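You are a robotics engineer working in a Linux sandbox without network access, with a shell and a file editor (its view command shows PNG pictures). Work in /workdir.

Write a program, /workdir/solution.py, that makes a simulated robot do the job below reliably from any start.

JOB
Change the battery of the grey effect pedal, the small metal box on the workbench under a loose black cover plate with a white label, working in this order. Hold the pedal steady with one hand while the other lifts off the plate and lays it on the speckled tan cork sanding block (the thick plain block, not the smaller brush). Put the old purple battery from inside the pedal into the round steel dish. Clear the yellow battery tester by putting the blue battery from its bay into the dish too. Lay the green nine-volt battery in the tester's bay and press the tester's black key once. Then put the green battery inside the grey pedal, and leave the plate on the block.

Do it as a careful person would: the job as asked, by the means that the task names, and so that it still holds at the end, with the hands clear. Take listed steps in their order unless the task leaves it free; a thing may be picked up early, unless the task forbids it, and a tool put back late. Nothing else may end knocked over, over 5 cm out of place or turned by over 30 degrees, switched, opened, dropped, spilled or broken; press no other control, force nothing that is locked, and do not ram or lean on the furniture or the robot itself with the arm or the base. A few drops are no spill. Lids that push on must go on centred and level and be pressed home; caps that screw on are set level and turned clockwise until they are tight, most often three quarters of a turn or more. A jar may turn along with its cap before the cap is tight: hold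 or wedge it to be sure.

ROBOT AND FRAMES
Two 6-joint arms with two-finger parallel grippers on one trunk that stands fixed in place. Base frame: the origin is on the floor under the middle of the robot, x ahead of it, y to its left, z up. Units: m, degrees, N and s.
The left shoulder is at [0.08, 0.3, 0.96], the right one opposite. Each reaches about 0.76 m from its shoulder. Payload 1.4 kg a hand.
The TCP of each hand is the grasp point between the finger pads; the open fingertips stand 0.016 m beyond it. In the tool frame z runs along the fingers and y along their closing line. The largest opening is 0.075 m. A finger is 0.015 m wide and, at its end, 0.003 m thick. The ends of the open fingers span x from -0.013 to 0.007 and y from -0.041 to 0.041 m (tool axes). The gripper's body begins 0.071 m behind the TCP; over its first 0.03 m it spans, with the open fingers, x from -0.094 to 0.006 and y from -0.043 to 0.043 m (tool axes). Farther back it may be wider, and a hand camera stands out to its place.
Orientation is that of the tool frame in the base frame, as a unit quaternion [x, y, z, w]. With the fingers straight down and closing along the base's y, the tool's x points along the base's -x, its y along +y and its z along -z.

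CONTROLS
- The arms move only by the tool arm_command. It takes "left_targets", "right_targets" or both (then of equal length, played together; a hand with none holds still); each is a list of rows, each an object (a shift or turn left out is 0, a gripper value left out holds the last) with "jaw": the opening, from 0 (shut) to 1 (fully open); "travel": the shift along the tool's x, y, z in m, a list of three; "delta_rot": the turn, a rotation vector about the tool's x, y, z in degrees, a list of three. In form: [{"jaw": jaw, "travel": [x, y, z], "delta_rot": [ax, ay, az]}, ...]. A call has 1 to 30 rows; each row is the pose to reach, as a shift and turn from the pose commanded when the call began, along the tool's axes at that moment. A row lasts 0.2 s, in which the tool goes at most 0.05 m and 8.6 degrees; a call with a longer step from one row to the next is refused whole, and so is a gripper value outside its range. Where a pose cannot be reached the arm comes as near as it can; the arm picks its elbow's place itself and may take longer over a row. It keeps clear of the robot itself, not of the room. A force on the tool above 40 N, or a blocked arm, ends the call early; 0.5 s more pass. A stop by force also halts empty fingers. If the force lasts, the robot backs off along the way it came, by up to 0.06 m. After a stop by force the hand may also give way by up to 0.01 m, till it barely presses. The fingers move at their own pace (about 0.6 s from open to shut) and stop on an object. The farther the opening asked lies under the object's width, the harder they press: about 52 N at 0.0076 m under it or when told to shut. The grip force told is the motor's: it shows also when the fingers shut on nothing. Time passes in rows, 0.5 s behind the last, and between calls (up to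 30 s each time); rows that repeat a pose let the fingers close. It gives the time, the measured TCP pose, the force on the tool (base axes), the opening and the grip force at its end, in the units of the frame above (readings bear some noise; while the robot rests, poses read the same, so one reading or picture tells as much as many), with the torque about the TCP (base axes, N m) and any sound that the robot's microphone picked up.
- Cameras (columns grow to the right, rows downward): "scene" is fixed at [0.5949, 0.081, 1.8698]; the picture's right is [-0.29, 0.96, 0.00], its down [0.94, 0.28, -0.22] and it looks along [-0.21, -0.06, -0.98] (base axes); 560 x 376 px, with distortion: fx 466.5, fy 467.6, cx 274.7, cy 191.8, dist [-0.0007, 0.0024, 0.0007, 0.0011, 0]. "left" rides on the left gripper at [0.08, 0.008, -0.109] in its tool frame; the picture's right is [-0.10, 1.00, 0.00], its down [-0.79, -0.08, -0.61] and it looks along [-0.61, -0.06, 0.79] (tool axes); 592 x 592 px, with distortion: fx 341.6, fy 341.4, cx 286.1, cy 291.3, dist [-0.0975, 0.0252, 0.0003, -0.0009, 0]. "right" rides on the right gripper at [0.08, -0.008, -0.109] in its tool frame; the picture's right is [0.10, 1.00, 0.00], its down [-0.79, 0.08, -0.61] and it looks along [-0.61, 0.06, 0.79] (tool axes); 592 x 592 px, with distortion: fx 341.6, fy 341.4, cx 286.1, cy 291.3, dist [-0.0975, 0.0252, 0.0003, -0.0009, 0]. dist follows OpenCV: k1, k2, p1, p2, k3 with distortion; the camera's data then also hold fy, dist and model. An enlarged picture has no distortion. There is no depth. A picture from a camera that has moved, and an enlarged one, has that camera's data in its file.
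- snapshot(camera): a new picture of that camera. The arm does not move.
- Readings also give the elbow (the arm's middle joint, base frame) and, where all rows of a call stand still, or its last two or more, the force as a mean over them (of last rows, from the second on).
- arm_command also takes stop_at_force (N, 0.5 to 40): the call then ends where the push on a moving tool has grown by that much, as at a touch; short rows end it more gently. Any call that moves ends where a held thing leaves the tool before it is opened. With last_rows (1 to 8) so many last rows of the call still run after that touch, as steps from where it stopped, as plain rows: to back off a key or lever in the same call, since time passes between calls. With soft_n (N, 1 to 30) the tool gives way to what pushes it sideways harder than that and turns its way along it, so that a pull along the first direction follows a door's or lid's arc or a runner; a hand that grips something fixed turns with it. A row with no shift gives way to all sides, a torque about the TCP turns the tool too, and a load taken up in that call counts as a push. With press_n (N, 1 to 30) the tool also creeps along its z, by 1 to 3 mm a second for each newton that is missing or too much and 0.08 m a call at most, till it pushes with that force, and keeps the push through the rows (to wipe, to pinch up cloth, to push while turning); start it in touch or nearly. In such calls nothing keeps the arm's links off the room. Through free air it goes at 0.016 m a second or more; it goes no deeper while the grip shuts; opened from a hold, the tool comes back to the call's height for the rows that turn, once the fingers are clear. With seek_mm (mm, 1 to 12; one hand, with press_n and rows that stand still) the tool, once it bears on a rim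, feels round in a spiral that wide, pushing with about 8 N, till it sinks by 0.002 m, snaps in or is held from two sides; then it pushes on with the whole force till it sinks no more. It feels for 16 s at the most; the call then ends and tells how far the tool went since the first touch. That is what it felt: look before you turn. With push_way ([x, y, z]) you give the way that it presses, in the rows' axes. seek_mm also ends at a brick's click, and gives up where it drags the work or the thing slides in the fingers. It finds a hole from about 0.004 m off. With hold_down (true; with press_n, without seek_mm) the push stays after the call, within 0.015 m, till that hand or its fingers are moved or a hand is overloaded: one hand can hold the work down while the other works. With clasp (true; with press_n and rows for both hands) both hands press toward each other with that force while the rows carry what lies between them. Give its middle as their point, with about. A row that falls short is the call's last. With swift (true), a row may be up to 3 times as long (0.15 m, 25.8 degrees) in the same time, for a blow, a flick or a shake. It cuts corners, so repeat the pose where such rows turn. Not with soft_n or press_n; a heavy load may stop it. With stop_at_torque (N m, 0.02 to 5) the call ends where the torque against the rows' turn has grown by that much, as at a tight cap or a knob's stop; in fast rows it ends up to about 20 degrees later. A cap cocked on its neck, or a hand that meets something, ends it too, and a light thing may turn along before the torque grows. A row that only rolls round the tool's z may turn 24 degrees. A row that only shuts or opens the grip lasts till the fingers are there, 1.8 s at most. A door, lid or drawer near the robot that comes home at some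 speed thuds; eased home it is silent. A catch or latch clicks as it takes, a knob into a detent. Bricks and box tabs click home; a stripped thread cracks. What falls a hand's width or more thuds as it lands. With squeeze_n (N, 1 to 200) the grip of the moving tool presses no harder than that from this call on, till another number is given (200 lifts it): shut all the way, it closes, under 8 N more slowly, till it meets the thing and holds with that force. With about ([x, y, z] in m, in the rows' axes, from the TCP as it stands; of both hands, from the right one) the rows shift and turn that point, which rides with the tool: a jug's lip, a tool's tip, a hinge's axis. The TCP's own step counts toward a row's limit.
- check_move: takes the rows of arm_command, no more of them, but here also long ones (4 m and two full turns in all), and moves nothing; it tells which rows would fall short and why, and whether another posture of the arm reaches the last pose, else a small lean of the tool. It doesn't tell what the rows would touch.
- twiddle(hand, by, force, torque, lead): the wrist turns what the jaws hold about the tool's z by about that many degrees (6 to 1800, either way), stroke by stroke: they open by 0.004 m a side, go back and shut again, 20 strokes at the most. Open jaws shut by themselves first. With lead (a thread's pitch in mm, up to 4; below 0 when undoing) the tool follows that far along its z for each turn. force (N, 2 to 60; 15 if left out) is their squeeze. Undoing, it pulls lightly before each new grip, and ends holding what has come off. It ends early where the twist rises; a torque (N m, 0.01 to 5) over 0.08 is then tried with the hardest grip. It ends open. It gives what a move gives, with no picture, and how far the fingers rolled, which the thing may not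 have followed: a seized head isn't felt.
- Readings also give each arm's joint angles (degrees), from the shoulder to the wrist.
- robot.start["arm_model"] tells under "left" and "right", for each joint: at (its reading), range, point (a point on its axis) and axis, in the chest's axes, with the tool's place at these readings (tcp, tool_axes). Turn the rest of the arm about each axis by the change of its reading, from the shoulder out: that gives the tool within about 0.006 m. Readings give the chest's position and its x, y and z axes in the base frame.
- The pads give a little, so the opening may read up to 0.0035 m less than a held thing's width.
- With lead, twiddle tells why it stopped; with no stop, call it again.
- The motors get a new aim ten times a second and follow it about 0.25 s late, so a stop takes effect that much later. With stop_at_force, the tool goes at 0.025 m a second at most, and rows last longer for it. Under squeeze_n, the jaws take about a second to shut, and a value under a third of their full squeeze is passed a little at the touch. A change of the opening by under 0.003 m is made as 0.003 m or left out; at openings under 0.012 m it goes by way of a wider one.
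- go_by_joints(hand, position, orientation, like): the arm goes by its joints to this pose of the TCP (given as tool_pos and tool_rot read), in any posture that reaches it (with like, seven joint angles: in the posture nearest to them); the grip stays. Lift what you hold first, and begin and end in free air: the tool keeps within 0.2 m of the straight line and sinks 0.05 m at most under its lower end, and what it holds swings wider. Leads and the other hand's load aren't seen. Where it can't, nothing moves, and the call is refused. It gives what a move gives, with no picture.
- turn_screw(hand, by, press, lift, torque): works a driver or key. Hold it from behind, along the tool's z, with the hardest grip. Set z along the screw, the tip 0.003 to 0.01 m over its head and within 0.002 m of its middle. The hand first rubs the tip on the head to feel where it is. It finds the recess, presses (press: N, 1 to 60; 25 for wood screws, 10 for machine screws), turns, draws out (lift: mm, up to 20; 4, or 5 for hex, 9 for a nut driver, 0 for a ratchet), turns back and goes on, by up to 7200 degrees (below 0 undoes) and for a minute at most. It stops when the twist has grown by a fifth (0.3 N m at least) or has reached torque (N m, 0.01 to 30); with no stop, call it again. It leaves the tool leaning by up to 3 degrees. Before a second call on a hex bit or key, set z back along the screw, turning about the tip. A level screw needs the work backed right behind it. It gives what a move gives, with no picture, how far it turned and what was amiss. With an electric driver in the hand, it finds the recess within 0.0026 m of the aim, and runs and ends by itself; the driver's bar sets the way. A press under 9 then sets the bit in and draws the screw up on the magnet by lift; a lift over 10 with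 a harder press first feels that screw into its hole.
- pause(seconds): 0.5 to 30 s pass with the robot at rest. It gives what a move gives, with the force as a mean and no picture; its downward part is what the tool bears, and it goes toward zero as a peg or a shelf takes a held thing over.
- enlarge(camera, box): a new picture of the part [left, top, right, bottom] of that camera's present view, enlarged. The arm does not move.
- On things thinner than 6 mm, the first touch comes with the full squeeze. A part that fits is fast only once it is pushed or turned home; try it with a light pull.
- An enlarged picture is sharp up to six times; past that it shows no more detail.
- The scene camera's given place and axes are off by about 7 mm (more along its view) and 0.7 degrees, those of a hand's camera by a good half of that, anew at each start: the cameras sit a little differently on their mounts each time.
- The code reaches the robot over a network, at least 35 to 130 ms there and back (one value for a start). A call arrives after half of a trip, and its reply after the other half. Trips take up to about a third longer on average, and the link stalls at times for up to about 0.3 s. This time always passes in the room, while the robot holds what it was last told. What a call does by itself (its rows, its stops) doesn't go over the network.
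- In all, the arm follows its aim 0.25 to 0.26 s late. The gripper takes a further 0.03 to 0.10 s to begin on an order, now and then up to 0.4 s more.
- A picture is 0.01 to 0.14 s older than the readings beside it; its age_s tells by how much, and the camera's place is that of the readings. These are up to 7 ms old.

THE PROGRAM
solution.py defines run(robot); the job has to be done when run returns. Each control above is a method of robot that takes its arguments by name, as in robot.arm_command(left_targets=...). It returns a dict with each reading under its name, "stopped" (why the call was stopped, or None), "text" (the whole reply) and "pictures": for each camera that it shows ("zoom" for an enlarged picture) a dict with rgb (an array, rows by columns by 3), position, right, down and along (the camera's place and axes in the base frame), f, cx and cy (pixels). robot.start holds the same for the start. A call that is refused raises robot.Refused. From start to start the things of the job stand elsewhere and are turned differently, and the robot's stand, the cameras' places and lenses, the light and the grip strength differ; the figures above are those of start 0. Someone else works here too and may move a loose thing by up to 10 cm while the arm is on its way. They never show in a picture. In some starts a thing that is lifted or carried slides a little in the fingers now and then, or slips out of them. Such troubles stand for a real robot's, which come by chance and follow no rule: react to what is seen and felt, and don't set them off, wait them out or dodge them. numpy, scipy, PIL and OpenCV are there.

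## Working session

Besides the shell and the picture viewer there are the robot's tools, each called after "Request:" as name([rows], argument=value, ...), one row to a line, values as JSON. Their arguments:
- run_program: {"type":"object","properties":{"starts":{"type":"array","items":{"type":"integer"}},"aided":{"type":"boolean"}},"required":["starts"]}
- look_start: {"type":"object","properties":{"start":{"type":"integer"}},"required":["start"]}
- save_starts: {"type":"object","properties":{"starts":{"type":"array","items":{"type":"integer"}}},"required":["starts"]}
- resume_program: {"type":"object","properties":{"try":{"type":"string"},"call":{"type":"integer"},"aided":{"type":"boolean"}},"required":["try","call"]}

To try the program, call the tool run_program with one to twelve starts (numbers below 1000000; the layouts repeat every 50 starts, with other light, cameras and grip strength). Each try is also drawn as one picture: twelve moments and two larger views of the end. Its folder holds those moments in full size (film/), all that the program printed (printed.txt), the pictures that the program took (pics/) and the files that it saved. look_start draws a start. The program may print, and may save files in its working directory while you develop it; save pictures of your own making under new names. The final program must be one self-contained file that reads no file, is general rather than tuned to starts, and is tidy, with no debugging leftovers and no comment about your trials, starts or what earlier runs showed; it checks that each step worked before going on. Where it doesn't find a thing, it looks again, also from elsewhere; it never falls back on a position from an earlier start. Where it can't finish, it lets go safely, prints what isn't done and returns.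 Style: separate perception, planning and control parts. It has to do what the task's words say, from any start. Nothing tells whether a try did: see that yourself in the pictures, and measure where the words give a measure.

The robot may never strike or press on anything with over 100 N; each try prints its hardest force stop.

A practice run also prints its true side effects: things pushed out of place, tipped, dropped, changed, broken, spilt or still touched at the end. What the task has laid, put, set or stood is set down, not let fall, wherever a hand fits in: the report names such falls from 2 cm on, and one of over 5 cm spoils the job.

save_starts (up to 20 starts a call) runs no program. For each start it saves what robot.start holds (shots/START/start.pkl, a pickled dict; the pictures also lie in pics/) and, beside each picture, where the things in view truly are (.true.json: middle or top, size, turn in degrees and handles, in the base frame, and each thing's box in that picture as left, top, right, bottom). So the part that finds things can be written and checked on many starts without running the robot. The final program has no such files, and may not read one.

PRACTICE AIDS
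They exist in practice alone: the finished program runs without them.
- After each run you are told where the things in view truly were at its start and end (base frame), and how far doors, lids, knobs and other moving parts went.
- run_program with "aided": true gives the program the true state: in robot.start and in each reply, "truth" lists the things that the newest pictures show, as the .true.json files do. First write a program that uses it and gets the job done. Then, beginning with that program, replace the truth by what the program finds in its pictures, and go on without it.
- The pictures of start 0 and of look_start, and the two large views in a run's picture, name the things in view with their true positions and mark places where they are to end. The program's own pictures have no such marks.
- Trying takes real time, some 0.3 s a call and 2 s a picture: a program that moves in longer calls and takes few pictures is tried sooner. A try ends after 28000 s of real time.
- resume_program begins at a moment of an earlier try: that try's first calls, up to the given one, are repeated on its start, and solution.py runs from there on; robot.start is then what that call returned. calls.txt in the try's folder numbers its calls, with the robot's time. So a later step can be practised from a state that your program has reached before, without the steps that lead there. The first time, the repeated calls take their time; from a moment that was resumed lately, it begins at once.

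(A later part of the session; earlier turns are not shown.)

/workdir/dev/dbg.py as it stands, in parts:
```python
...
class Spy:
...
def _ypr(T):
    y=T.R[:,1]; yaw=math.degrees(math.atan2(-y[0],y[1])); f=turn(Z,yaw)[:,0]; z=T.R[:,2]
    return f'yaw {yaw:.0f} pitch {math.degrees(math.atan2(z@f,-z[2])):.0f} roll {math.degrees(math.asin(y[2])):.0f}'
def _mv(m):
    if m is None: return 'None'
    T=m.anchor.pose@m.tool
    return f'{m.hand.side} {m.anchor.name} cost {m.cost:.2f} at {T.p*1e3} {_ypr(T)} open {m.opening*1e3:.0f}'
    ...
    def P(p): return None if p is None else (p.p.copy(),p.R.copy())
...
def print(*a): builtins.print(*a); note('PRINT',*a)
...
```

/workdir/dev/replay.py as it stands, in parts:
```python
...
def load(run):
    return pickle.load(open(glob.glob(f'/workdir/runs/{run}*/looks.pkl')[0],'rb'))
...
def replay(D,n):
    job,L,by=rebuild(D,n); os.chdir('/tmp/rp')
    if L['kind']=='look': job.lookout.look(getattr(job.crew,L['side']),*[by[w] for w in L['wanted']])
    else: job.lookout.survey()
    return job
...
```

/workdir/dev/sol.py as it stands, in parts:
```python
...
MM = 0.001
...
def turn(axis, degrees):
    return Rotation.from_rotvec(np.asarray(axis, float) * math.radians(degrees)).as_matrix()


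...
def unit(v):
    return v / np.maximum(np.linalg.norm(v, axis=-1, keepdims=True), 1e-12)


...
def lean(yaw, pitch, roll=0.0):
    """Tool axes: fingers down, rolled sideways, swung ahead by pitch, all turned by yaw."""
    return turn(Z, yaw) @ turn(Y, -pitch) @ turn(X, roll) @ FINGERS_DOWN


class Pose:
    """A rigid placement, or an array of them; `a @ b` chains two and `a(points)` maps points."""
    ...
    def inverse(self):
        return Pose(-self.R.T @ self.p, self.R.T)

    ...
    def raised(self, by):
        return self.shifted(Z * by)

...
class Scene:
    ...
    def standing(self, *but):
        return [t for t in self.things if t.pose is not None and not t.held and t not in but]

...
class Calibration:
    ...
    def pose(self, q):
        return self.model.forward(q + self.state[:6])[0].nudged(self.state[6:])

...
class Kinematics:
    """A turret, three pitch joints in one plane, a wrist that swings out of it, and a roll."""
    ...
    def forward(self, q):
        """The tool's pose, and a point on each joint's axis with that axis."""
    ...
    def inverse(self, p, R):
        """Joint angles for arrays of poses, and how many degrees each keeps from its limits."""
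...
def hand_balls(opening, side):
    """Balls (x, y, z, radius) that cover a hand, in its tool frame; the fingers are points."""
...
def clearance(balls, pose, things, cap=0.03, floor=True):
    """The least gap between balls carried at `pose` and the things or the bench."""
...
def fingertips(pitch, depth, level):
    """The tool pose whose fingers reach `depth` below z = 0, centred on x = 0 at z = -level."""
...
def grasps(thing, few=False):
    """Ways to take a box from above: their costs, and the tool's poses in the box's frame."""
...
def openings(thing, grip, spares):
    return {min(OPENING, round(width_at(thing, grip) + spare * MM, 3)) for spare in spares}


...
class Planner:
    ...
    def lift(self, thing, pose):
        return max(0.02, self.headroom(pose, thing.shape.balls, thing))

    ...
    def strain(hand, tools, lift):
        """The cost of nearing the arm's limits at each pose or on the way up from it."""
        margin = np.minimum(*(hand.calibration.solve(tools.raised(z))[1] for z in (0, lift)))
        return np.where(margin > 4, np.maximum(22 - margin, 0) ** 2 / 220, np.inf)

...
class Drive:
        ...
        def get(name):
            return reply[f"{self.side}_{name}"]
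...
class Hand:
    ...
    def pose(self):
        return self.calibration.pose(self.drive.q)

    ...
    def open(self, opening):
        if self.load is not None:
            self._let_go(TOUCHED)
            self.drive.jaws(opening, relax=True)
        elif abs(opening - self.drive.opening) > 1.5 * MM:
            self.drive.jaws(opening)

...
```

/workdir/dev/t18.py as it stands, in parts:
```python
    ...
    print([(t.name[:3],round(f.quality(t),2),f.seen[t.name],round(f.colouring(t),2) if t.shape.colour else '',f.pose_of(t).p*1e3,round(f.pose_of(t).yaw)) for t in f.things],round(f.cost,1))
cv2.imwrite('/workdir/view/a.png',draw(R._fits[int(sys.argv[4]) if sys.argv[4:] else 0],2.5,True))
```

```bash
cd /workdir/dev && cat > t21.py <<'E'
from viz import *
from scipy.spatial.distance import cdist
from scipy.optimize import least_squares
np.set_printoptions(suppress=True,precision=1,linewidth=200)
D=pickle.load(open('/workdir/runs/015_start2/coll.pkl','rb')); S=D['start']
ch=Pose(S['chest position'],np.array(S['chest axes']).T); L,R=(Kinematics(S['arm_model'][s],ch) for s in('left','right'))
rows=pickle.load(open('/tmp/rows.pkl','rb'))
names=['fore','knuck','motor','neck','fing','body','cam']
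def parts(M,q,op,side):
    T,pts,ax=M.forward(q); w=T(M.wrist_in_tool); s=lambda a,b,n:np.c_[np.linspace(a,b,n),np.zeros(n)]
    b=hand_balls(op,side); W=np.c_[T(b[:,:3]),b[:,3]]
    return [s(pts[2],pts[3],12),s(pts[3],w,4),s(w,pts[4],3),W[b[:,3]==.036],W[b[:,3]==0],W[b[:,3]==.018],W[(b[:,3]==.012)|(b[:,3]==.022)]]
G=np.array([[[ (cdist(a[:,:3],b[:,:3])-a[:,3:]-b[:,3]).min() for b in parts(R,qr,.014,-1)] for a in parts(L,q,.075,1)] for q,qr in rows])*1e3
x0=np.array([55,55,45,10,10,10,10.])
def res(x): return (G-x[:,None]-x[None]).min((1,2))
best=None
for t in range(40):
    r=least_squares(lambda x:np.r_[res(x),(x-x0)*.1],x0+np.random.randn(7)*10,loss='soft_l1',f_scale=3)
    if best is None or r.cost<best.cost: best=r
x=best.x; print(dict(zip(names,x.round())))
for g,e in zip(G,res(x)):
    k=(g-x[:,None]-x[None]).argmin(); print(f'{names[k//7]}-{names[k%7]}:{e:.0f}',end='  ')
E
python3 t21.py
```

```text
Traceback (most recent call last):
  File "/workdir/dev/t21.py", line 13, in <module>
    G=np.array([[[ (cdist(a[:,:3],b[:,:3])-a[:,3:]-b[:,3]).min() for b in parts(R,qr,.014,-1)] for a in parts(L,q,.075,1)] for q,qr in rows])*1e3
                   ~~~~~~~~~~~~~~~~~~~~~~~~~~~~~~~~~~~~~~~~~~~^^
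ValueError: zero-size array to reduction operation minimum which has no identity
```

```bash
cd /workdir/dev && sed -i 's/b\[:,3\]==\(\.[0-9]*\)/np.isclose(b[:,3],\1)/g' t21.py && python3 t21.py
```

```text
{'fore': np.float64(55.0), 'knuck': np.float64(71.0), 'motor': np.float64(35.0), 'neck': np.float64(-12.0), 'fing': np.float64(-26.0), 'body': np.float64(-48.0), 'cam': np.float64(13.0)}
knuck-fore:34  motor-fore:-3  motor-fore:3  knuck-fore:-13  fing-fore:9  knuck-knuck:3  knuck-fore:7  fing-knuck:-0  knuck-fore:-9  motor-fore:-1  fing-fore:-2  motor-fore:-3  motor-fore:2  fing-fore:-12  knuck-fore:-3  fing-knuck:-3  motor-fore:-12  fing-knuck:-9  knuck-fore:-5  knuck-fore:4  fing-knuck:-5  knuck-fore:-11  knuck-fore:9  knuck-knuck:-12  motor-fore:1  fing-fore:-1  motor-knuck:-4  knuck-fore:6  knuck-fore:1  knuck-knuck:2  motor-fore:-4  knuck-knuck:-14  motor-fore:2  fing-fore:11  knuck-fore:6  motor-knuck:8  motor-knuck:4  knuck-knuck:5  motor-fore:5  knuck-fore:3  knuck-fore:3  knuck-fore:-4  knuck-knuck:2  fing-fore:-14  fing-knuck:9  knuck-knuck:-6  fing-knuck:7  knuck-fore:-9  fing-knuck:2  knuck-knuck:-5  knuck-knuck:1  motor-fore:-3  fing-fore:18  
```

```bash
cd /workdir/dev && cat > t22.py <<'E'
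from viz import *
from scipy.spatial.distance import cdist
from scipy.optimize import least_squares
np.set_printoptions(suppress=True,precision=1,linewidth=200)
D=pickle.load(open('/workdir/runs/015_start2/coll.pkl','rb')); S=D['start']
ch=Pose(S['chest position'],np.array(S['chest axes']).T); L,R=(Kinematics(S['arm_model'][s],ch) for s in('left','right'))
rows=pickle.load(open('/tmp/rows.pkl','rb'))
def parts(M,q,x):
    T,pts,ax=M.forward(q); w=T(M.wrist_in_tool)
    up=unit(np.cross(pts[3]-pts[2],ax[2]))
    return [np.linspace(pts[2]+up*x[3]*MM,pts[3]+up*x[4]*MM,16),np.linspace(pts[3],w+ax[4]*x[5]*MM,6),np.linspace(w,T([x[7]*MM,0,x[6]*MM]),10)]
def G(q,qr,x):
    g=np.array([[cdist(a,b).min()/MM for b in parts(R,qr,x)] for a in parts(L,q,x)])-x[:3,None]-x[:3]; g[2,2]=999
    return g
x0=np.array([58,60,50,0,0,0,-60,-44.])
res=lambda x:np.array([G(q,qr,x).min() for q,qr in rows])
best=None
for t in range(4):
    r=least_squares(lambda x:np.r_[res(x),(x-x0)*.05],x0+np.random.randn(8)*15,loss='soft_l1',f_scale=3,max_nfev=25)
    print(r.cost,r.x)
    if best is None or r.cost<best.cost: best=r
x=best.x
for q,qr in rows: g=G(q,qr,x); print(f'{g.argmin()//3}-{g.argmin()%3}:{g.min():.0f}',end='  ')
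E
python3 t22.py
```

```text
472.33882786638776 [ 68.8  65.7  63.9  77.4   0.4   0.7 -51.2 -12.1]
460.33759097364634 [ 68.   69.7  67.7  77.6   2.8 -15.4 -63.1 -13.1]
460.33759095913064 [ 68.   69.7  67.7  77.6   2.8 -15.4 -63.1 -13.1]
460.3375909626387 [ 68.   69.7  67.7  77.6   2.8 -15.4 -63.1 -13.1]
2-0:29  2-0:3  2-0:3  2-0:-29  2-0:1  2-1:1  2-0:1  2-0:3  2-0:-22  1-0:1  2-0:4  1-0:-1  2-0:-1  2-0:-5  2-0:0  2-1:1  2-0:-0  2-1:0  2-0:-1  2-0:-8  2-1:3  2-0:-1  2-0:11  2-1:-8  2-0:0  2-0:-0  2-1:2  2-0:0  2-0:-6  2-1:4  2-0:2  2-1:-9  2-0:1  2-0:4  2-0:1  2-0:5  2-0:2  2-0:-3  2-0:0  2-0:-0  2-0:-2  2-0:-0  2-0:0  2-0:-11  2-1:-1  2-1:-2  2-1:8  2-0:-1  2-1:0  2-1:1  2-1:-14  2-0:-4  2-0:-0  
```

```bash
cd /workdir/dev && cat > t23.py <<'E'
from viz import *
from scipy.spatial.distance import cdist
np.set_printoptions(suppress=True,precision=0,linewidth=200)
D=pickle.load(open('/workdir/runs/015_start2/coll.pkl','rb')); S=D['start']
ch=Pose(S['chest position'],np.array(S['chest axes']).T); L,R=(Kinematics(S['arm_model'][s],ch) for s in('left','right'))
rows=pickle.load(open('/tmp/rows.pkl','rb'))
def sk(M,q):
    T,pts,ax=M.forward(q); w=T(M.wrist_in_tool)
    return np.linspace(pts[2],pts[3],12),np.linspace(pts[3],w,4),np.linspace(w,T([-.015,0,-.06]),6)
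def gap(q,qr):
    a,b=sk(L,q),sk(R,qr); return min(cdist(np.vstack(a),np.vstack(b[:2])).min(),cdist(np.vstack(a[:2]),np.vstack(b)).min())/MM
print(np.sort([gap(*r) for r in rows]))
inv=lambda M,T:[v[0] for v in M.inverse(T.p[None],T.R[None])]
for px in (.42,.47,.52):
  for py in (-.07,-.02,.03):
    ped=Pose((px,py,.904)); o=[]
    picks=[inv(L,Pose((px-.08,py+.006,z),lean(0,30)))[0] for z in (.94,.97,1.0)]
    for name,loc,yaws in (('corner',(56.2,-32.2),(45,60,75)),('wall',(59.5,-15),(90,))):
        for yaw in yaws:
            c=[]
            for pitch in range(10,65,5):
                T=ped@Pose(np.array([*loc,24])*MM,turn(Z,yaw))@fingertips(pitch,9*MM,0.); q,m=inv(R,T); m=min(m,inv(R,T.raised(.025))[1])
                if m>5: c.append((min(gap(a,q) for a in picks),pitch,m))
            o.append(f'{name}{yaw} '+' '.join(f'{p}:{g:.0f}/{m:.0f}' for g,p,m in c[1::2]))
    print(px,py); print('   '+'\n   '.join(o))
E
python3 t23.py
```

```text
[ 87.  99. 110. 111. 113. 114. 116. 117. 119. 119. 120. 120. 121. 121. 122. 123. 123. 123. 123. 124. 124. 125. 126. 127. 127. 127. 127. 127. 127. 127. 128. 128. 129. 129. 129. 130. 130. 130. 130.
 131. 131. 132. 133. 133. 135. 135. 135. 136. 137. 137. 138. 139. 149.]
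0.42 -0.07
   corner45 15:114/16 25:122/34 35:129/50 45:135/66 55:139/56
   corner60 20:121/22 30:134/36 40:147/51 50:158/56 60:168/49
   corner75 20:123/16 30:141/28 40:157/39 50:172/46 60:185/37
   wall90 25:124/12 35:143/20 45:161/28 55:176/35
0.42 -0.02
   corner45 20:129/22 30:135/41 40:138/58 50:138/66 60:143/55
   corner60 20:133/18 30:145/36 40:156/52 50:164/61 60:171/55
   corner75 25:144/21 35:160/35 45:176/49 55:189/45
   wall90 30:146/15 40:165/26 50:182/37 60:196/33
0.42 0.03
   corner45 25:141/27 35:141/47 45:138/66 55:140/66
   corner60 30:152/33 40:159/52 50:165/65 60:173/61
   corner75 30:161/26 40:176/42 50:188/53 60:198/46
   wall90 40:176/26 50:192/41 60:205/36
0.47 -0.07
   corner45 25:116/25 35:125/45 45:133/62 55:138/65
   corner60 30:129/28 40:143/45 50:156/55 60:167/48
   corner75 30:135/17 40:152/31 50:169/44 60:182/36
   wall90 45:156/15 55:172/25
0.47 -0.02
   corner45 30:130/33 40:136/53 50:138/72 60:143/67
   corner60 30:139/25 40:152/46 50:163/59 60:171/53
   corner75 35:155/24 45:172/41 55:186/44
   wall90 50:176/23 60:191/32
0.47 0.03
   corner45 35:140/37 45:138/61 55:140/75
   corner60 40:158/44 50:165/63 60:173/58
   corner75 40:172/25 50:187/50 60:197/44
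   wall90 55:194/25
0.52 -0.07
   corner45 35:124/29 45:133/56 55:140/64
   corner60 40:141/31 50:155/54 60:167/47
   corner75 50:167/30 60:182/36
   wall90 
0.52 -0.02
   corner45 40:133/36 50:137/66 60:143/67
   corner60 45:155/39 55:165/55
   corner75 50:176/24 60:190/39
   wall90 
0.52 0.03
   corner45 45:138/40 55:140/73
   corner60 50:164/44 60:172/56
   corner75 55:190/30
   wall90 
```

```bash
cd /workdir/dev && cat > t24.py <<'E'
from replay import *
D=load('013_start6'); job=replay(D,54); P=job.planner; s=job.scene; print(D['start']['chest position'])
c,g=grasps(s.purple)
for h in job.crew.hands:
    print(h.side,h.calibration.state[:6],h.calibration.state[6:]*np.r_[[1e3]*3,[57.3]*3])
    placed=s.purple.pose@g; st=P.strain(h,placed,P.lift(s.purple,s.purple.pose)); print('lift',P.lift(s.purple,s.purple.pose),'reachable',np.isfinite(st).sum())
    res=[]
    for k in np.argsort(c+st)[:np.isfinite(st).sum()]:
        res.append((max(clearance(hand_balls(o,h.sign),placed[k].raised(3*MM),s.standing(),7*MM) for o in openings(s.purple,g[k],(5,8,14)))*1e3,round(c[k]+st[k],1),_ypr(placed[k]) if 0 else __import__('replay')._ypr(placed[k]),placed[k].p*1e3))
    for r in sorted(res,key=lambda r:-r[0])[:6]: builtins.print(r)
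    for m in itertools.islice(P.picks(h,s.purple,c,g),4): builtins.print(__import__('replay')._mv(m))
E
python3 t24.py | grep -v PRINT | cut -c1-250; grep -h "approach left purple\|approach right purple" ../runs/01[23]*/trace.txt; for i in $(seq 0 39); do python3 -c "
import pickle;S=pickle.load(open('/workdir/shots/$i/start.pkl','rb'));print(S['chest position'],end=' ')"; done
```

```text
  look #54 left 2.2s corr [ 1.1  1.7 -1.8 -0.2  0.2 -0.1] ped 0.94/229 e[18.4  7.8  0. ]0 | tes 0.87/236 e[18.6 10.8  0. ]0 | dis 0.98/90 e[16.2  8.6 -0. ] | pur 0.79/50 e[19.2  6.7  0.5]1 | blu 0.91/24 e[20.3 11.8  0.5]177 | gre 0.94/32 e[16.9  8.8 
[-0.0, 0.0001, 0.9598]
left [-0.2  0.2 -0.4 -1.   0.9  2. ] [ 8.7  2.8  0.7 -0.2 -0.6  0.7]
lift 0.03800000092900624 reachable 16
(np.float64(0.030051785638276346), np.float64(2.4), 'yaw -0 pitch 35 roll 0', array([562.5,  33.7, 925.3]))
(np.float64(-0.35224439140800134), np.float64(1.8), 'yaw -0 pitch 45 roll 0', array([560.5,  33.7, 924.4]))
(np.float64(-0.3561688725219857), np.float64(1.1), 'yaw -0 pitch 40 roll 0', array([561.4,  33.7, 923.4]))
(np.float64(-0.3568004659080283), np.float64(1.6), 'yaw -0 pitch 40 roll 0', array([561.5,  33.7, 924.9]))
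(np.float64(-0.35868356253932965), np.float64(1.3), 'yaw -0 pitch 35 roll 0', array([561.9,  33.7, 921.8]))
(np.float64(-0.36042185718386865), np.float64(1.8), 'yaw -0 pitch 35 roll 0', array([562.2,  33.7, 923.8]))
right [0.3 0.7 0.4 1.7 2.6 0.3] [21.2 14.7  2.2 -1.4  0.1 -0.1]
lift 0.03800000092900624 reachable 12
(np.float64(-0.35224439140800134), np.float64(1.8), 'yaw -0 pitch 45 roll 0', array([560.5,  33.7, 924.4]))
(np.float64(-0.3561688725219857), np.float64(1.3), 'yaw -0 pitch 40 roll 0', array([561.4,  33.7, 923.4]))
(np.float64(-0.3568004659080283), np.float64(1.8), 'yaw -0 pitch 40 roll 0', array([561.5,  33.7, 924.9]))
(np.float64(-0.7372477777477688), np.float64(2.0), 'yaw -0 pitch 50 roll 0', array([559.5,  33.7, 923.8]))
(np.float64(-0.7378793710486574), np.float64(1.5), 'yaw -0 pitch 50 roll 0', array([559.6,  33.7, 922.3]))
(np.float64(-0.74210856237358), np.float64(1.3), 'yaw -0 pitch 45 roll 0', array([560.5,  33.7, 922.9]))
 approach left purple battery cost 3.63 at [549.7  27.  917.3] yaw -90 pitch 50 roll -0 open 34
 approach left purple battery cost 4.64 at [552.8  25.5 925.3] yaw -2 pitch 35 roll 0 open 53
 approach left purple battery cost 1.63 at [483.1 -61.2 917.9] yaw -89 pitch 45 roll 0 open 34
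[0.0, 0.0001, 0.96] [-0.0, -0.0001, 0.9601] [0.0001, -0.0001, 0.96] [0.0, -0.0, 0.9599] [-0.0002, -0.0001, 0.9599] [0.0002, -0.0001, 0.9601] [-0.0, 0.0001, 0.9598] [0.0001, -0.0001, 0.96] [0.0001, 0.0001, 0.9599] [0.0, -0.0002, 0.96] [0.0, -0.0001, 0.9601] [-0.0, 0.0001, 0.96] [-0.0, -0.0001, 0.9599] [0.0, -0.0, 0.96] [0.0001, -0.0, 0.96] [-0.0, 0.0, 0.9599] [0.0001, 0.0001, 0.96] [0.0, 0.0002, 0.9602] [0.0001, -0.0, 0.96] [-0.0002, 0.0003, 0.96] [0.0001, 0.0001, 0.9599] [-0.0001, -0.0, 0.9599] [-0.0001, 0.0002, 0.9601] [-0.0, 0.0001, 0.96] [-0.0002, -0.0001, 0.96] [-0.0, -0.0001, 0.9601] [0.0, 0.0, 0.9598] [-0.0001, -0.0001, 0.9601] [-0.0, -0.0001, 0.9598] [0.0, -0.0, 0.9601] [-0.0001, -0.0001, 0.96] [-0.0, 0.0001, 0.96] [-0.0001, -0.0001, 0.9601] [0.0001, -0.0001, 0.9601] [-0.0001, -0.0, 0.96] [-0.0, 0.0, 0.96] [0.0001, -0.0001, 0.9599] [-0.0001, -0.0001, 0.96] [0.0, -0.0001, 0.96] [0.0, 0.0, 0.9598] 
```

```bash
cd /workdir/runs/013_start1 && n=$(grep -n "MOVE blue" trace.txt | head -1 | cut -d: -f1); tail -n +$n trace.txt | cut -c1-290 | head -150
```

```text
MOVE blue battery
INSPECT blue battery
   #101 t=164 left rows=14  [ 265.3  349.  1058.7] w=51.9 g=0 F= [-0.2 -0.4  0.3]
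   #102 t=168 right rows=14  [ 527.8 -138.6  997.2] w=21.6 g=0 F= [-3.6 -1.3  0.2]
  look #103 right 0.6s corr [ 3.9 -3.8  0.  -0.1 -0.   0.2] ped 0.90/155 e[ 6.6 -4.4 -0. ]0 | tes 0.88/220 e[ 8.7 -3.3  0. ]0 | blu 0.92/25 e[ 9.6 -3.3  0.5]1 | gre 0.96/18 e[ 9.  -5.2  0.5]1
 plan 0.8s ('right blue battery cost 3.33 at [ 557.9 -128.3  923.6] yaw 1 pitch 30 roll -0 open 62', '->', 'bench', (np.float64(0.9445422171613083), array([ 0.5, -0.1]), 0))
   #104 t=170 right rows=1 jaw=62.0 [ 528.6 -138.4  997.3] w=61.5 g=0 F= [-5.4 -1.9 -2.4]
 approach right blue battery cost 3.33 at [ 557.9 -128.3  923.6] yaw 1 pitch 30 roll -0 open 62
   #105 t=172 right rows=3  [ 550.4 -128.6  951.9] w=61.5 g=0 F= [-2.7 -2.1  0.7]
  look #106 right 0.6s corr [-0.7  0.2  0.9 -0.2  0.1 -0. ] ped 0.92/94 e[ 6.6 -4.2 -0. ]0 | tes 0.85/220 e[ 8.7 -3.4  0. ]0 | dis? 0.23/23 e[ 6.3 -3.5 -0. ] | blu 0.91/36 e[ 9.9 -3.5  0.5]1
   #107 t=174 right rows=4  [ 550.6 -131.   925.7] w=61.5 g=0 F= [-0.5  0.2  1.2]
  look #108 right 0.5s corr [-0.8  1.8 -0.1 -0.   0.1  0. ] ped 0.89/85 e[ 6.8 -4.6 -0. ]-0 | tes 0.82/196 e[ 8.8 -4.1  0. ]0 | blu 0.90/36 e[10.3 -4.   0.5]1
  steer miss [-2.1  1.9 -1.6  0. ] angle 0.1
   #109 t=175 right rows=2  [ 553.  -132.8  924.4] w=61.5 g=0 F= [-0.5  1.2  1.7]
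  look #110 right 0.5s corr [ 0.  -0.1  0.  -0.   0.   0. ] ped 0.90/77 e[ 6.9 -4.5 -0. ]-0 | tes 0.82/196 e[ 8.7 -4.1  0. ]0 | blu 0.93/36 e[10.4 -4.   0.5]1
  steer miss [-0.2 -0.5 -0.5  0.2] angle 0.8
   #111 t=178 right rows=4  [ 554.1 -132.4  914.7] w=61.5 g=0 F= [1.4 0.6 1.8]
  lowered; off by [1.7 0.6 1.4] () {'slack': np.float64(0.0015000000000165992)}
   #112 t=179 right rows=1 jaw=0.0 [ 553.2 -133.2  912. ] w=44.0 g=37 F= [-1.3 -1.2 -0.2]
   #113 t=181 right rows=3  [ 552.5 -132.3  929.8] w=43.8 g=29 F= [ 0.5 -0.5  0. ]
  look #114 right 0.6s corr [ 0.  -0.7 -0.2 -0.1  0.  -0.1] ped 0.89/78 e[ 6.8 -3.8 -0. ]-0 | tes 0.86/89 e[ 8.8 -4.2  0. ]1 | blu* 0.96/42 e[ 9.1 -3.7  1.8]-0
     grip [10.7 -1.2 21.3] SLID yaw 1 pitch 30 roll -1 load tilt [ 0.5 11.4]
 approach right bench cost 0.94 at [ 475.3 -114.6  912.1] yaw 1 pitch 19 roll -0 open 52
   #115 t=183 right rows=8  [ 551.  -131.5  970.3] w=17.6 g=0 F= [ 1.3  1.2 -0.4] stopped=stopped in row 4 (right hand): the held thing left the tool; the commanded pose is now the measured one stopped in row 4 (right hand)=the held thing left the tool; the commanded pose is now the measur
   #116 t=184 right rows=1 jaw=0.0 [ 550.8 -131.8  970.2] w=0.0 g=42 F= [-1.7 -1.5  0. ]
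PRINT Trying again: the blue battery slipped out of the right hand.
MOVE blue battery
INSPECT blue battery
   #117 t=185 right rows=3  [ 522.8 -138.2  991.5] w=0.0 g=42 F= [-1.7  1.1 -2. ]
  look #118 right 0.7s corr [1.  0.7 0.7 0.2 0.2 0.2] ped 0.90/161 e[ 6.7 -4.4 -0. ]-0 | tes 0.87/220 e[ 8.6 -4.5  0. ]0 | blu 0.62/30 e[ 4.7 -3.4 -3.2]3 | gre 0.99/25 e[ 9.1 -4.7  0.5]1
 plan 0.7s ('right blue battery cost 2.68 at [ 549.8 -123.6  918.8] yaw 4 pitch 26 roll 3 open 53', '->', 'bench', (0, array([ 0.5, -0.1]), 120))
   #119 t=188 right rows=1 jaw=53.0 [ 522.8 -138.4  991.7] w=53.1 g=0 F= [3.8 1.1 0.7]
 approach right blue battery cost 2.68 at [ 549.8 -123.6  918.8] yaw 4 pitch 26 roll 3 open 53
   #120 t=189 right rows=3  [ 541.  -126.1  953.8] w=53.1 g=0 F= [-5.7 -1.8 -2. ]
  look #121 right 1.3s corr [-1.1 -0.4 -0.4  0.  -0.1  0.1] ped 0.90/125 e[ 7.6 -3.2  0. ]-0 | tes 0.88/216 e[ 9.  -3.9  0. ]0 | dis 0.53/61 e[ 6.1 -4.6 -0. ] | blu 0.95/34 e[10.5 -1.1  0.5]180
   #122 t=192 right rows=4  [ 547.6 -126.4  930.9] w=53.1 g=0 F= [-0.3 -0.7  1.4]
  look #123 right 0.7s corr [ 1.  -1.2  0.   0.   0.  -0.2] ped 0.88/93 e[ 6.9 -3.2  0. ]-0 | tes 0.81/196 e[ 8.9 -3.7  0. ]0 | dis? 0.46/23 e[ 6.1 -4.6 -0. ] | blu 0.95/34 e[10.7 -0.6  0.5]180
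  steer miss [ 1.2  0.2 -2.  -0. ] angle 0.2
   #124 t=194 right rows=2  [ 547.1 -124.8  929.6] w=53.1 g=0 F= [-4.6 -2.1 -0.7]
  look #125 right 0.7s corr [ 0.1 -0.3 -0.  -0.1 -0.  -0. ] ped 0.88/93 e[ 6.8 -3.1  0. ]-0 | tes 0.80/194 e[ 8.8 -3.6  0. ]0 | dis? 0.47/25 e[ 6.1 -4.6 -0. ] | blu 0.95/34 e[10.8 -0.4  0.5]-180
  steer miss [ 0.1  0.7 -0.6 -0. ] angle 0.3
   #126 t=197 right rows=5  [ 548.4 -124.6  916.3] w=53.1 g=0 F= [-0.3 -0.4  1.1]
   #127 t=198 right rows=3  [ 548.1 -124.4  912.1] w=53.1 g=0 F= [-0.8  0.5  0.5]
  lowered; off by [0.5 0.4 0.1] () {'slack': np.float64(0.0031392117173414022)}
   #128 t=200 right rows=1 jaw=0.0 [ 548.4 -124.2  911.4] w=44.0 g=33 F= [3.8 0.5 3.7]
   #129 t=201 right rows=3  [ 546.4 -125.3  925.6] w=44.0 g=32 F= [-3.4 -1.1 -2.7]
  look #130 right 0.5s corr [ 0.2  0.2 -0.1 -0.1  0.  -0. ] ped 0.87/93 e[ 7.1 -3.5  0. ]-0 | tes 0.80/98 e[ 9.4 -3.3  0. ]-0 | dis? 0.46/20 e[ 6.1 -4.6 -0. ] | blu* 0.92/36 e[10.7 -1.6  0.7]-179
     grip [ 7.1  1.3 17.4] SLID yaw 1 pitch 29 roll 0 load tilt [-0.4 -7.9]
 approach right bench cost 0.00 at [ 457.  -133.1  907.3] yaw 30 pitch 21 roll 0 open 52
   #131 t=204 right rows=10  [ 529.9 -128.4  966. ] w=0.0 g=11 F= [ 0.1 -0.3  1.1] stopped=stopped in row 5 (right hand): the held thing left the tool; the commanded pose is now the measured one stopped in row 5 (right hand)=the held thing left the tool; the commanded pose is now the measu
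   #132 t=205 right rows=1 jaw=0.0 [ 529.9 -128.4  966. ] w=0.0 g=11 F= [1.  0.2 0.2]
PRINT Trying again: the blue battery slipped out of the right hand.
MOVE blue battery
INSPECT blue battery
   #133 t=206 right rows=3  [ 510.8 -130.7 1004.8] w=0.0 g=11 F= [0.9 1.2 0.5]
  look #134 right 4.5s corr [ 0.5  0.4  0.3  0.3 -0.1  0.2] ped 0.86/202 e[ 7.5 -3.8 -0. ]0 | tes 0.87/214 e[ 8.9 -4.2  0. ]-0 | pur 0.81/24 e[ 7.6 -2.9  0.3]1 | blu 0.77/50 e[ 7.2 -1.5  2.8]-169 | gre 0.98/33 e[ 8.7 -4.6  0.5]0
 plan 0.8s ('right blue battery cost 0.39 at [ 544.3 -114.   932.6] yaw 9 pitch 26 roll 11 open 62', '->', 'bench', (0, array([ 0.5, -0.1]), 60))
   #135 t=213 right rows=1 jaw=62.0 [ 510.  -130.3 1004.7] w=62.3 g=0 F= [-3.2 -0.9 -1.5]
 approach right blue battery cost 0.39 at [ 544.3 -114.   932.6] yaw 9 pitch 26 roll 11 open 62
   #136 t=214 right rows=4  [ 534.5 -115.   958.2] w=62.3 g=0 F= [-5.3 -1.  -0.5]
  look #137 right 0.7s corr [-1.5  0.  -0.4 -0.2 -0.1  0.1] ped 0.88/181 e[ 7.7 -3.6 -0. ]0 | tes 0.89/181 e[ 9.2 -4.3  0. ]-0 | dis 0.70/104 e[ 6.1 -4.9 -0. ] | pur 0.72/19 e[ 7.7 -2.7  0.3]0 | blu 0.64/50 e[ 7.  -1.5  3. ]-169 | gre 1.00/22 e[ 9.  -4.6  0.5]0
   #138 t=216 right rows=2  [ 535.9 -116.1  946. ] w=62.3 g=0 F= [-0.1  0.3  0.7]
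  look #139 right 4.7s corr [-0.1  0.2  0.3  0.   0.1  0. ] ped 0.89/170 e[ 7.8 -3.5 -0. ]-0 | tes 0.77/189 e[ 9.3 -4.6  0. ]0 | dis 0.63/98 e[ 6.  -5.3 -0. ] | pur 0.62/14 e[ 7.8 -2.7  0.4]0 | blu 0.81/29 e[ 50.8  25.3 -21.6]108 | gre 1.00/24 e[ 9.  -4.6  0.5]0
PRINT Trying again: the blue battery has moved.
   #140 t=225 right rows=17  [ 262.4 -333.1 1058.6] w=62.3 g=0 F= [ 1.8 -0.7  2.1]
  survey #141 3.0s pla 0.72/206 e[ 6.6 -6.4  0.7]-0 | ped 0.87/234 e[ 7.8 -3.5 -0. ]-0 | tes 0.84/185 e[ 9.3 -4.6  0. ]0 | dis 0.98/180 e[ 6.  -5.3 -0. ] | pur 0.94/41 e[ 7.8 -2.7  0.4]0 | blu 0.94/45 e[ 6.4  1.  -8. ]180 | gre 0.98/39 e[ 9.  -4.6  0.5]0
MOVE blue battery
INSPECT blue battery
   #142 t=232 right rows=14  [ 509.9 -119.7 1000.5] w=62.3 g=0 F= [-2.9 -2.  -0.4]
  look #143 right 0.8s corr [ 1.1 -1.1  0.4  0.3 -0.  -0.1] ped 0.86/208 e[ 7.5 -3.7 -0. ]0 | tes 0.89/207 e[ 8.9 -4.   0. ]-0 | pur 0.84/24 e[ 7.9 -2.6  0.4]0 | blu 0.71/45 e[18.3  2.8 -8. ]179 | gre 0.95/28 e[ 8.7 -4.6  0.5]0
 plan 0.6s ('right blue battery cost 0.49 at [ 553.4 -105.9  925.8] yaw -3 pitch 35 roll 0 open 62', '->', 'bench', (0, array([ 0.5, -0.1]), 120))
 approach right blue battery cost 0.49 at [ 553.4 -105.9  925.8] yaw -3 pitch 35 roll 0 open 62
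   #144 t=235 right rows=5  [ 548.  -108.3  951.2] w=62.3 g=0 F= [ 1.1 -0.5  1.7]
  look #145 right 3.5s corr [ 0.1 -0.2  0.2 -0.1  0.2 -0.1] ped 0.91/101 e[ 7.1 -3.6 -0. ]0 | tes 0.76/192 e[ 9.2 -3.9  0. ]-0 | dis? 0.31/21 e[ 6.  -5.3 -0. ] | blu 0.64/50 e[24.9  8.8 -6.9]100
PRINT Trying again: the blue battery has moved.
   #146 t=242 right rows=16  [ 260.4 -329.5 1056.9] w=62.3 g=0 F= [ 2.7 -0.3  1.8]
  survey #147 1.9s pla 0.72/206 e[ 6.6 -6.4  0.7]-0 | ped 0.86/234 e[ 7.1 -3.6 -0. ]0 | tes 0.84/173 e[ 9.2 -3.9  0. ]-0 | dis 0.98/180 e[ 6.  -5.3 -0. ] | pur 0.94/41 e[ 7.9 -2.6  0.4]0 | blu 0.95/46 e[ 6.3  1.  -8. ]180 | gre 0.98/39 e[ 8.7 -4.6  0.5]0
MOVE blue battery
INSPECT blue battery
   #148 t=248 right rows=14  [ 516.1 -114.9 1003.8] w=62.3 g=0 F= [ 0.7 -0.9  1.8]
  look #149 right 0.6s corr [-0.2 -0.  -1.   0.2 -0.2  0.1] ped 0.88/213 e[ 7.3 -3.8 -0. ]0 | tes 0.88/218 e[ 8.7 -3.9  0. ]-0 | pur 0.85/24 e[ 7.9 -2.4  0.4]0 | blu 0.79/46 e[17.1  2.3 -8. ]-180 | gre 0.95/27 e[ 8.6 -4.7  0.5]0
 plan 0.5s ('right blue battery cost 0.45 at [ 552.6 -106.6  926.1] yaw -2 pitch 30 roll -0 open 62', '->', 'bench', (0, array([ 0.5, -0.1]), 120))
 approach right blue battery cost 0.45 at [ 552.6 -106.6  926.1] yaw -2 pitch 30 roll -0 open 62
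   #150 t=251 right rows=4  [ 545.5 -107.   951.7] w=62.3 g=0 F= [-1.5 -0.7  1.8]
  look #151 right 3.6s corr [-0.1  0.2  0.6 -0.3  0.2 -0. ] ped 0.91/113 e[ 7.1 -3.6 -0. ]0 | tes 0.79/200 e[ 9.  -4.2  0. ]-0 | dis? 0.42/36 e[ 6.  -5.3 -0. ] | blu 0.65/50 e[21.7  8.6 -5.9]101
PRINT Trying again: the blue battery has moved.
   #152 t=258 right rows=16  [ 261.9 -330.8 1059.3] w=62.3 g=0 F= [2.4 0.7 1.8]
  survey #153 2.0s pla 0.72/206 e[ 6.6 -6.4  0.7]-0 | ped 0.87/234 e[ 7.1 -3.6 -0. ]0 | tes 0.85/176 e[ 9.  -4.2  0. ]-0 | dis 0.98/180 e[ 6.  -5.3 -0. ] | pur 0.94/41 e[ 7.9 -2.4  0.4]0 | blu 0.95/45 e[ 6.2  1.  -8. ]180 | gre 0.98/39 e[ 8.6 -4.7  0.5]0
MOVE blue battery
INSPECT blue battery
   #154 t=264 right rows=14  [ 516.5 -114.6 1014.4] w=62.3 g=0 F= [-1.3 -1.4  2.2]
  look #155 right 1.0s corr [ 0.2 -0.2 -0.8  0.4 -0.3 -0. ] ped 0.88/219 e[ 7.2 -3.9 -0. ]0 | tes 0.87/218 e[ 8.6 -3.9  0. ]-0 | pur 0.85/25 e[ 7.9 -2.3  0.4]-0 | blu 0.78/47 e[16.6  2.1 -8. ]-180 | gre 0.94/23 e[ 8.5 -4.8  0.5]0
 plan 0.8s ('right blue battery cost 0.44 at [ 552.1 -106.7  926.1] yaw -2 pitch 30 roll -0 open 62', '->', 'bench', (0, array([ 0.5, -0.1]), 120))
 approach right blue battery cost 0.44 at [ 552.1 -106.7  926.1] yaw -2 pitch 30 roll -0 open 62
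   #156 t=267 right rows=4  [ 544.7 -108.9  953. ] w=62.3 g=0 F= [1.5 0.3 1.1]
  look #157 right 2.7s corr [-0.3  0.1  0.6 -0.3  0.3 -0. ] ped 0.92/113 e[ 7.1 -3.7 -0. ]-0 | tes 0.80/201 e[ 8.9 -4.1  0. ]-0 | dis? 0.47/36 e[ 6.  -5.3 -0. ] | blu 0.63/50 e[ 27.4   9.8 -10.4]102
PRINT Trying again: the blue battery has moved.
   #158 t=274 right rows=16  [ 260.5 -330.  1058.7] w=62.3 g=0 F= [ 2.5 -0.3  2.3]
  survey #159 3.0s pla 0.72/206 e[ 6.6 -6.4  0.7]-0 | ped 0.87/234 e[ 7.1 -3.7 -0. ]-0 | tes 0.85/179 e[ 8.9 -4.1  0. ]-0 | dis 0.98/180 e[ 6.  -5.3 -0. ] | pur 0.94/41 e[ 7.9 -2.3  0.4]-0 | blu 0.94/46 e[ 6.2  1.  -8. ]180 | gre 0.98/39 e[ 8.5 -4.8  0.5]0
MOVE blue battery
INSPECT blue battery
   #160 t=281 right rows=14  [ 505.8 -117.5 1000.8] w=62.3 g=0 F= [-5.1 -2.9 -3.5]
  look #161 right 0.9s corr [-0.1 -0.3  0.1  0.2 -0.2  0. ] ped 0.87/218 e[ 7.2 -3.9 -0. ]0 | tes 0.88/207 e[ 8.3 -4.   0. ]-0 | pur 0.83/24 e[ 7.9 -2.2  0.4]-0 | blu 0.73/45 e[17.8  2.4 -8. ]179 | gre 0.94/31 e[ 8.5 -4.8  0.5]0
 plan 0.7s ('right blue battery cost 0.49 at [ 553.  -106.3  925.8] yaw -3 pitch 35 roll 0 open 62', '->', 'bench', (0, array([ 0.5, -0.1]), 120))
 approach right blue battery cost 0.49 at [ 553.  -106.3  925.8] yaw -3 pitch 35 roll 0 open 62
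   #162 t=284 right rows=5  [ 545.2 -110.   949.8] w=62.3 g=0 F= [-2.3 -1.1 -0.3]
  look #163 right 3.3s corr [-0.2 -0.2  0.3 -0.2  0.1 -0. ] ped 0.89/104 e[ 7.  -3.7 -0. ]0 | tes 0.76/189 e[ 8.6 -4.1  0. ]-0 | dis? 0.40/26 e[ 6.  -5.3 -0. ] | blu 0.63/50 e[24.3  8.9 -6.7]101
PRINT Trying again: the blue battery has moved.
   #164 t=292 right rows=16  [ 263.4 -329.  1057.5] w=62.3 g=0 F= [2.6 1.  1.6]
  survey #165 2.5s pla 0.72/206 e[ 6.6 -6.4  0.7]-0 | ped 0.87/234 e[ 7.  -3.7 -0. ]0 | tes 0.84/175 e[ 8.6 -4.1  0. ]-0 | dis 0.98/180 e[ 6.  -5.3 -0. ] | pur 0.94/41 e[ 7.9 -2.2  0.4]-0 | blu 0.95/46 e[ 6.2  1.  -8. ]180 | gre 0.98/39 e[ 8.5 -4.8  0.5]0
MOVE blue battery
INSPECT blue battery
   #166 t=298 right rows=14  [ 509.6 -116.2 1003. ] w=62.3 g=0 F= [1.9 0.3 0.6]
  look #167 right 0.8s corr [ 0.1  0.5 -0.2  0.2 -0.1  0.1] ped 0.86/214 e[ 7.1 -3.9 -0. ]0 | tes 0.89/208 e[ 8.2 -4.1  0. ]-0 | pur 0.84/24 e[ 7.8 -2.2  0.4]-0 | blu 0.71/45 e[17.4  2.2 -8. ]179 | gre 0.94/27 e[ 8.4 -4.8  0.5]0
 plan 0.7s ('right blue battery cost 0.47 at [ 552.8 -106.6  926.1] yaw -3 pitch 30 roll 0 open 62', '->', 'bench', (0, array([ 0.5, -0.1]), 120))
 approach right blue battery cost 0.47 at [ 552.8 -106.6  926.1] yaw -3 pitch 30 roll 0 open 62
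   #168 t=301 right rows=4  [ 546.8 -108.3  955.9] w=62.3 g=0 F= [-1.5 -1.  -0.2]
  look #169 right 2.4s corr [-0.  -0.5  0.3 -0.1  0.1 -0.2] ped 0.91/110 e[ 7.4 -3.6 -0. ]-0 | tes 0.79/204 e[ 8.5 -4.3  0. ]-0 | dis 0.56/30 e[ 5.4 -5.2 -0. ] | blu 0.63/50 e[ 26.7   9.2 -10.5]101
PRINT Trying again: the blue battery has moved.
   #170 t=307 right rows=16  [ 260.9 -331.2 1056.6] w=62.3 g=0 F= [2.2 1.1 1.5]
  survey #171 2.9s pla 0.72/206 e[ 6.6 -6.4  0.7]-0 | ped 0.87/234 e[ 7.4 -3.6 -0. ]-0 | tes 0.85/179 e[ 8.5 -4.3  0. ]-0 | dis 0.98/180 e[ 5.4 -5.2 -0. ] | pur 0.94/41 e[ 7.8 -2.2  0.4]-0 | blu 0.95/45 e[ 6.1  1.  -8. ]180 | gre 0.98/39 e[ 8.4 -4.8  0.5]0
MOVE blue battery
INSPECT blue battery
   #172 t=314 right rows=14  [ 508.2 -116.2 1001.6] w=62.3 g=0 F= [-6.1 -3.1 -3.4]
  look #173 right 1.0s corr [-0.2  0.3 -0.5  0.1 -0.1  0. ] ped 0.86/217 e[ 7.2 -3.9 -0. ]0 | tes 0.88/207 e[ 8.1 -4.2  0. ]-0 | pur 0.78/24 e[ 8.  -2.1  0.4]-0 | blu 0.72/45 e[17.5  2.1 -8. ]179 | gre 0.93/29 e[ 8.4 -4.8  0.5]0
 plan 0.7s ('right blue battery cost 0.48 at [ 552.9 -106.6  926.1] yaw -3 pitch 30 roll 0 open 62', '->', 'bench', (0, array([ 0.5, -0.1]), 120))
 approach right blue battery cost 0.48 at [ 552.9 -106.6  926.1] yaw -3 pitch 30 roll 0 open 62
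   #174 t=317 right rows=4  [ 547.3 -109.5  956. ] w=62.3 g=0 F= [-1.1 -0.5  0.9]
  look #175 right 3.2s corr [-0.4 -0.2  0.1 -0.2  0.2 -0.1] ped 0.91/109 e[ 7.2 -3.7 -0. ]-0 | tes 0.86/193 e[ 8.3 -4.4  0. ]-0 | dis 0.55/29 e[ 5.3 -5.2 -0. ] | blu? 0.46/41 e[17.5  2.1 -8. ]179
   #176 t=322 right rows=3  [ 548.6 -108.3  936.4] w=62.3 g=0 F= [1.5 0.6 1.8]
  look #177 right 2.5s corr [-0.   0.1 -0.1 -0.1 -0.  -0. ] ped 0.90/99 e[ 7.3 -3.6 -0. ]-0 | tes 0.80/172 e[ 8.3 -4.4  0. ]-0 | dis? 0.27/15 e[ 5.3 -5.2 -0. ] | blu? 0.52/39 e[17.5  2.1 -8. ]179
  steer miss [-0.4 -0.9 -3.6  0.1] angle 0.7
   #178 t=326 right rows=6  [ 546.1 -109.2  912.4] w=62.3 g=0 F= [6.3 2.6 0.6]
  lowered; off by [-1.3 -0.5 -3.5] () {'slack': np.float64(0.003666666666667706)}
   #179 t=328 right rows=1 jaw=0.0 [ 546.2 -109.1  912.3] w=46.8 g=33 F= [ 0.5  0.9 -0.6]
   #180 t=329 right rows=3  [ 544.8 -109.4  933.7] w=46.8 g=32 F= [-3.8 -1.8 -1.5]
  look #181 right 0.6s corr [-0.  -0.2 -0.1 -0.  -0.  -0.1] ped 0.89/99 e[ 7.2 -3.4 -0. ]-0 | tes 0.87/115 e[ 8.5 -4.4  0. ]-0 | dis? 0.28/13 e[ 5.3 -5.2 -0. ] | blu* 0.74/39 e[ 26.6  -4.5 -11.4]-176
     grip [-2.2  0.8 23.2] SLID yaw -3 pitch 30 roll -0 load tilt [ 1. 81.]
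 approach right bench cost 0.00 at [ 442.3 -140.7  909.7] yaw 31 pitch 39 roll -1 open 52
   #182 t=334 right rows=12  [ 437.1 -139.9  955.9] w=47.0 g=33 F= [ 0.8  1.  -0.7]
  look #183 right 0.9s corr [-1.1  1.  -0.2  0.4 -0.3  0.1] pla 0.86/190 e[ 5.8 -6.9  0.6]1 | ped 0.82/162 e[ 7.8 -3.9 -0. ]-0 | tes 0.81/211 e[ 7.4 -4.4  0. ]-0 | blu* 0.84/38 e[27.2  6.1 -6.2]-176 | gre 0.92/50 e[ 9.9 -4.   0.5]1
     grip [-0.2  1.2 25.2]  yaw 31 pitch 45 roll -2 load tilt [-2.5 85.4]
   #184 t=336 right rows=5  [ 437.1 -141.2  918.6] w=47.0 g=32 F= [-0.7 -0.1  0.1]
  look #185 right 1.6s corr [ 0.2 -0.1  0.1 -0.1  0.1  0.1] pla 0.86/189 e[ 5.7 -7.1  0.5]1 | ped 0.80/126 e[ 8.  -3.4 -0. ]0 | tes 0.73/138 e[ 6.6 -4.8  0. ]-0 | blu* 0.88/38 e[23.6  3.8 -7. ]-178 | gre 0.94/50 e[10.6 -3.9  0.5]1
     grip [ 1.8  1.5 22.9] SLID yaw 31 pitch 38 roll -1 load tilt [-1.1 79.8]
  steer miss [-1.1  1.9  1.5 -0.2] angle 0.8
   #186 t=340 right rows=6  [ 439.2 -140.3  897.5] w=47.0 g=32 F= [-0.4  0.6  1.3]
  lowered; off by [-0.2  0.8 -3. ] () {'push': 0.004, 'slack': 0.003}
   #187 t=342 right rows=3 jaw=52.0 [ 438.7 -139.3  897.5] w=51.9 g=0 F= [-3.9 -1.5 -1.2]
   #188 t=343 right rows=3  [ 441.6 -139.   919. ] w=51.9 g=0 F= [ 1.1  1.  -1.1]
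```

```bash
cd /workdir && cat > dev/crop.py <<'E'
# crop.py run out n1 n2 ...: enlarged middles of the hand pictures
import sys,glob,cv2,numpy as np,pickle
D=pickle.load(open(glob.glob(f'/workdir/runs/{sys.argv[1]}*/looks.pkl')[0],'rb')); ims=[]
for n in map(int,sys.argv[3:]):
    L=next(l for l in D['looks'] if l.get('n')==n); im=cv2.imdecode(L['pic']['rgb'],1)
    if L['kind']=='look': im=im[90:350,130:450]
    im=cv2.resize(np.uint8(255*(im/255)**.75),(576,468),interpolation=cv2.INTER_CUBIC); cv2.putText(im,str(n),(5,20),0,.7,(0,255,255),2); ims.append(im)
    print(n,{k[:3]:(v['centre'],v['yaw'],v.get('tilt')) for k,v in L['truth'].items() if k[:3] in sys.argv[2]})
while len(ims)%3: ims.append(ims[0]*0)
cv2.imwrite('/workdir/view/a.png',np.vstack([np.hstack(ims[i:i+3]) for i in range(0,len(ims),3)]))
E
python3 dev/crop.py 013_start1 blu 110 114 118 130 134 139 145 181 185; grep -n "left the tool" runs/013_start1/trace.txt | cut -c200-600
```

```text
110 {'blu': ([0.552, -0.125, 0.902], -90.0, 0)}
114 {'blu': ([0.551, -0.127, 0.914], -90.0, 1)}
118 {'blu': ([0.548, -0.122, 0.902], -89.0, 0)}
130 {'blu': ([0.545, -0.12, 0.916], -90.0, 1)}
134 {'blu': ([0.541, -0.109, 0.915], -92.0, 90)}
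139 {'blu': ([0.541, -0.109, 0.915], -92.0, 90)}
145 {'blu': ([0.541, -0.109, 0.915], -92.0, 90)}
181 {'blu': ([0.537, -0.103, 0.936], -98.0, 90)}
185 {'blu': ([0.43, -0.136, 0.92], -61.0, 90)}
topped in row 4 (right hand)=the held thing left the tool; the commanded pose is now the measured one
stopped in row 5 (right hand)=the held thing left the tool; the commanded pose is now the measured one
```

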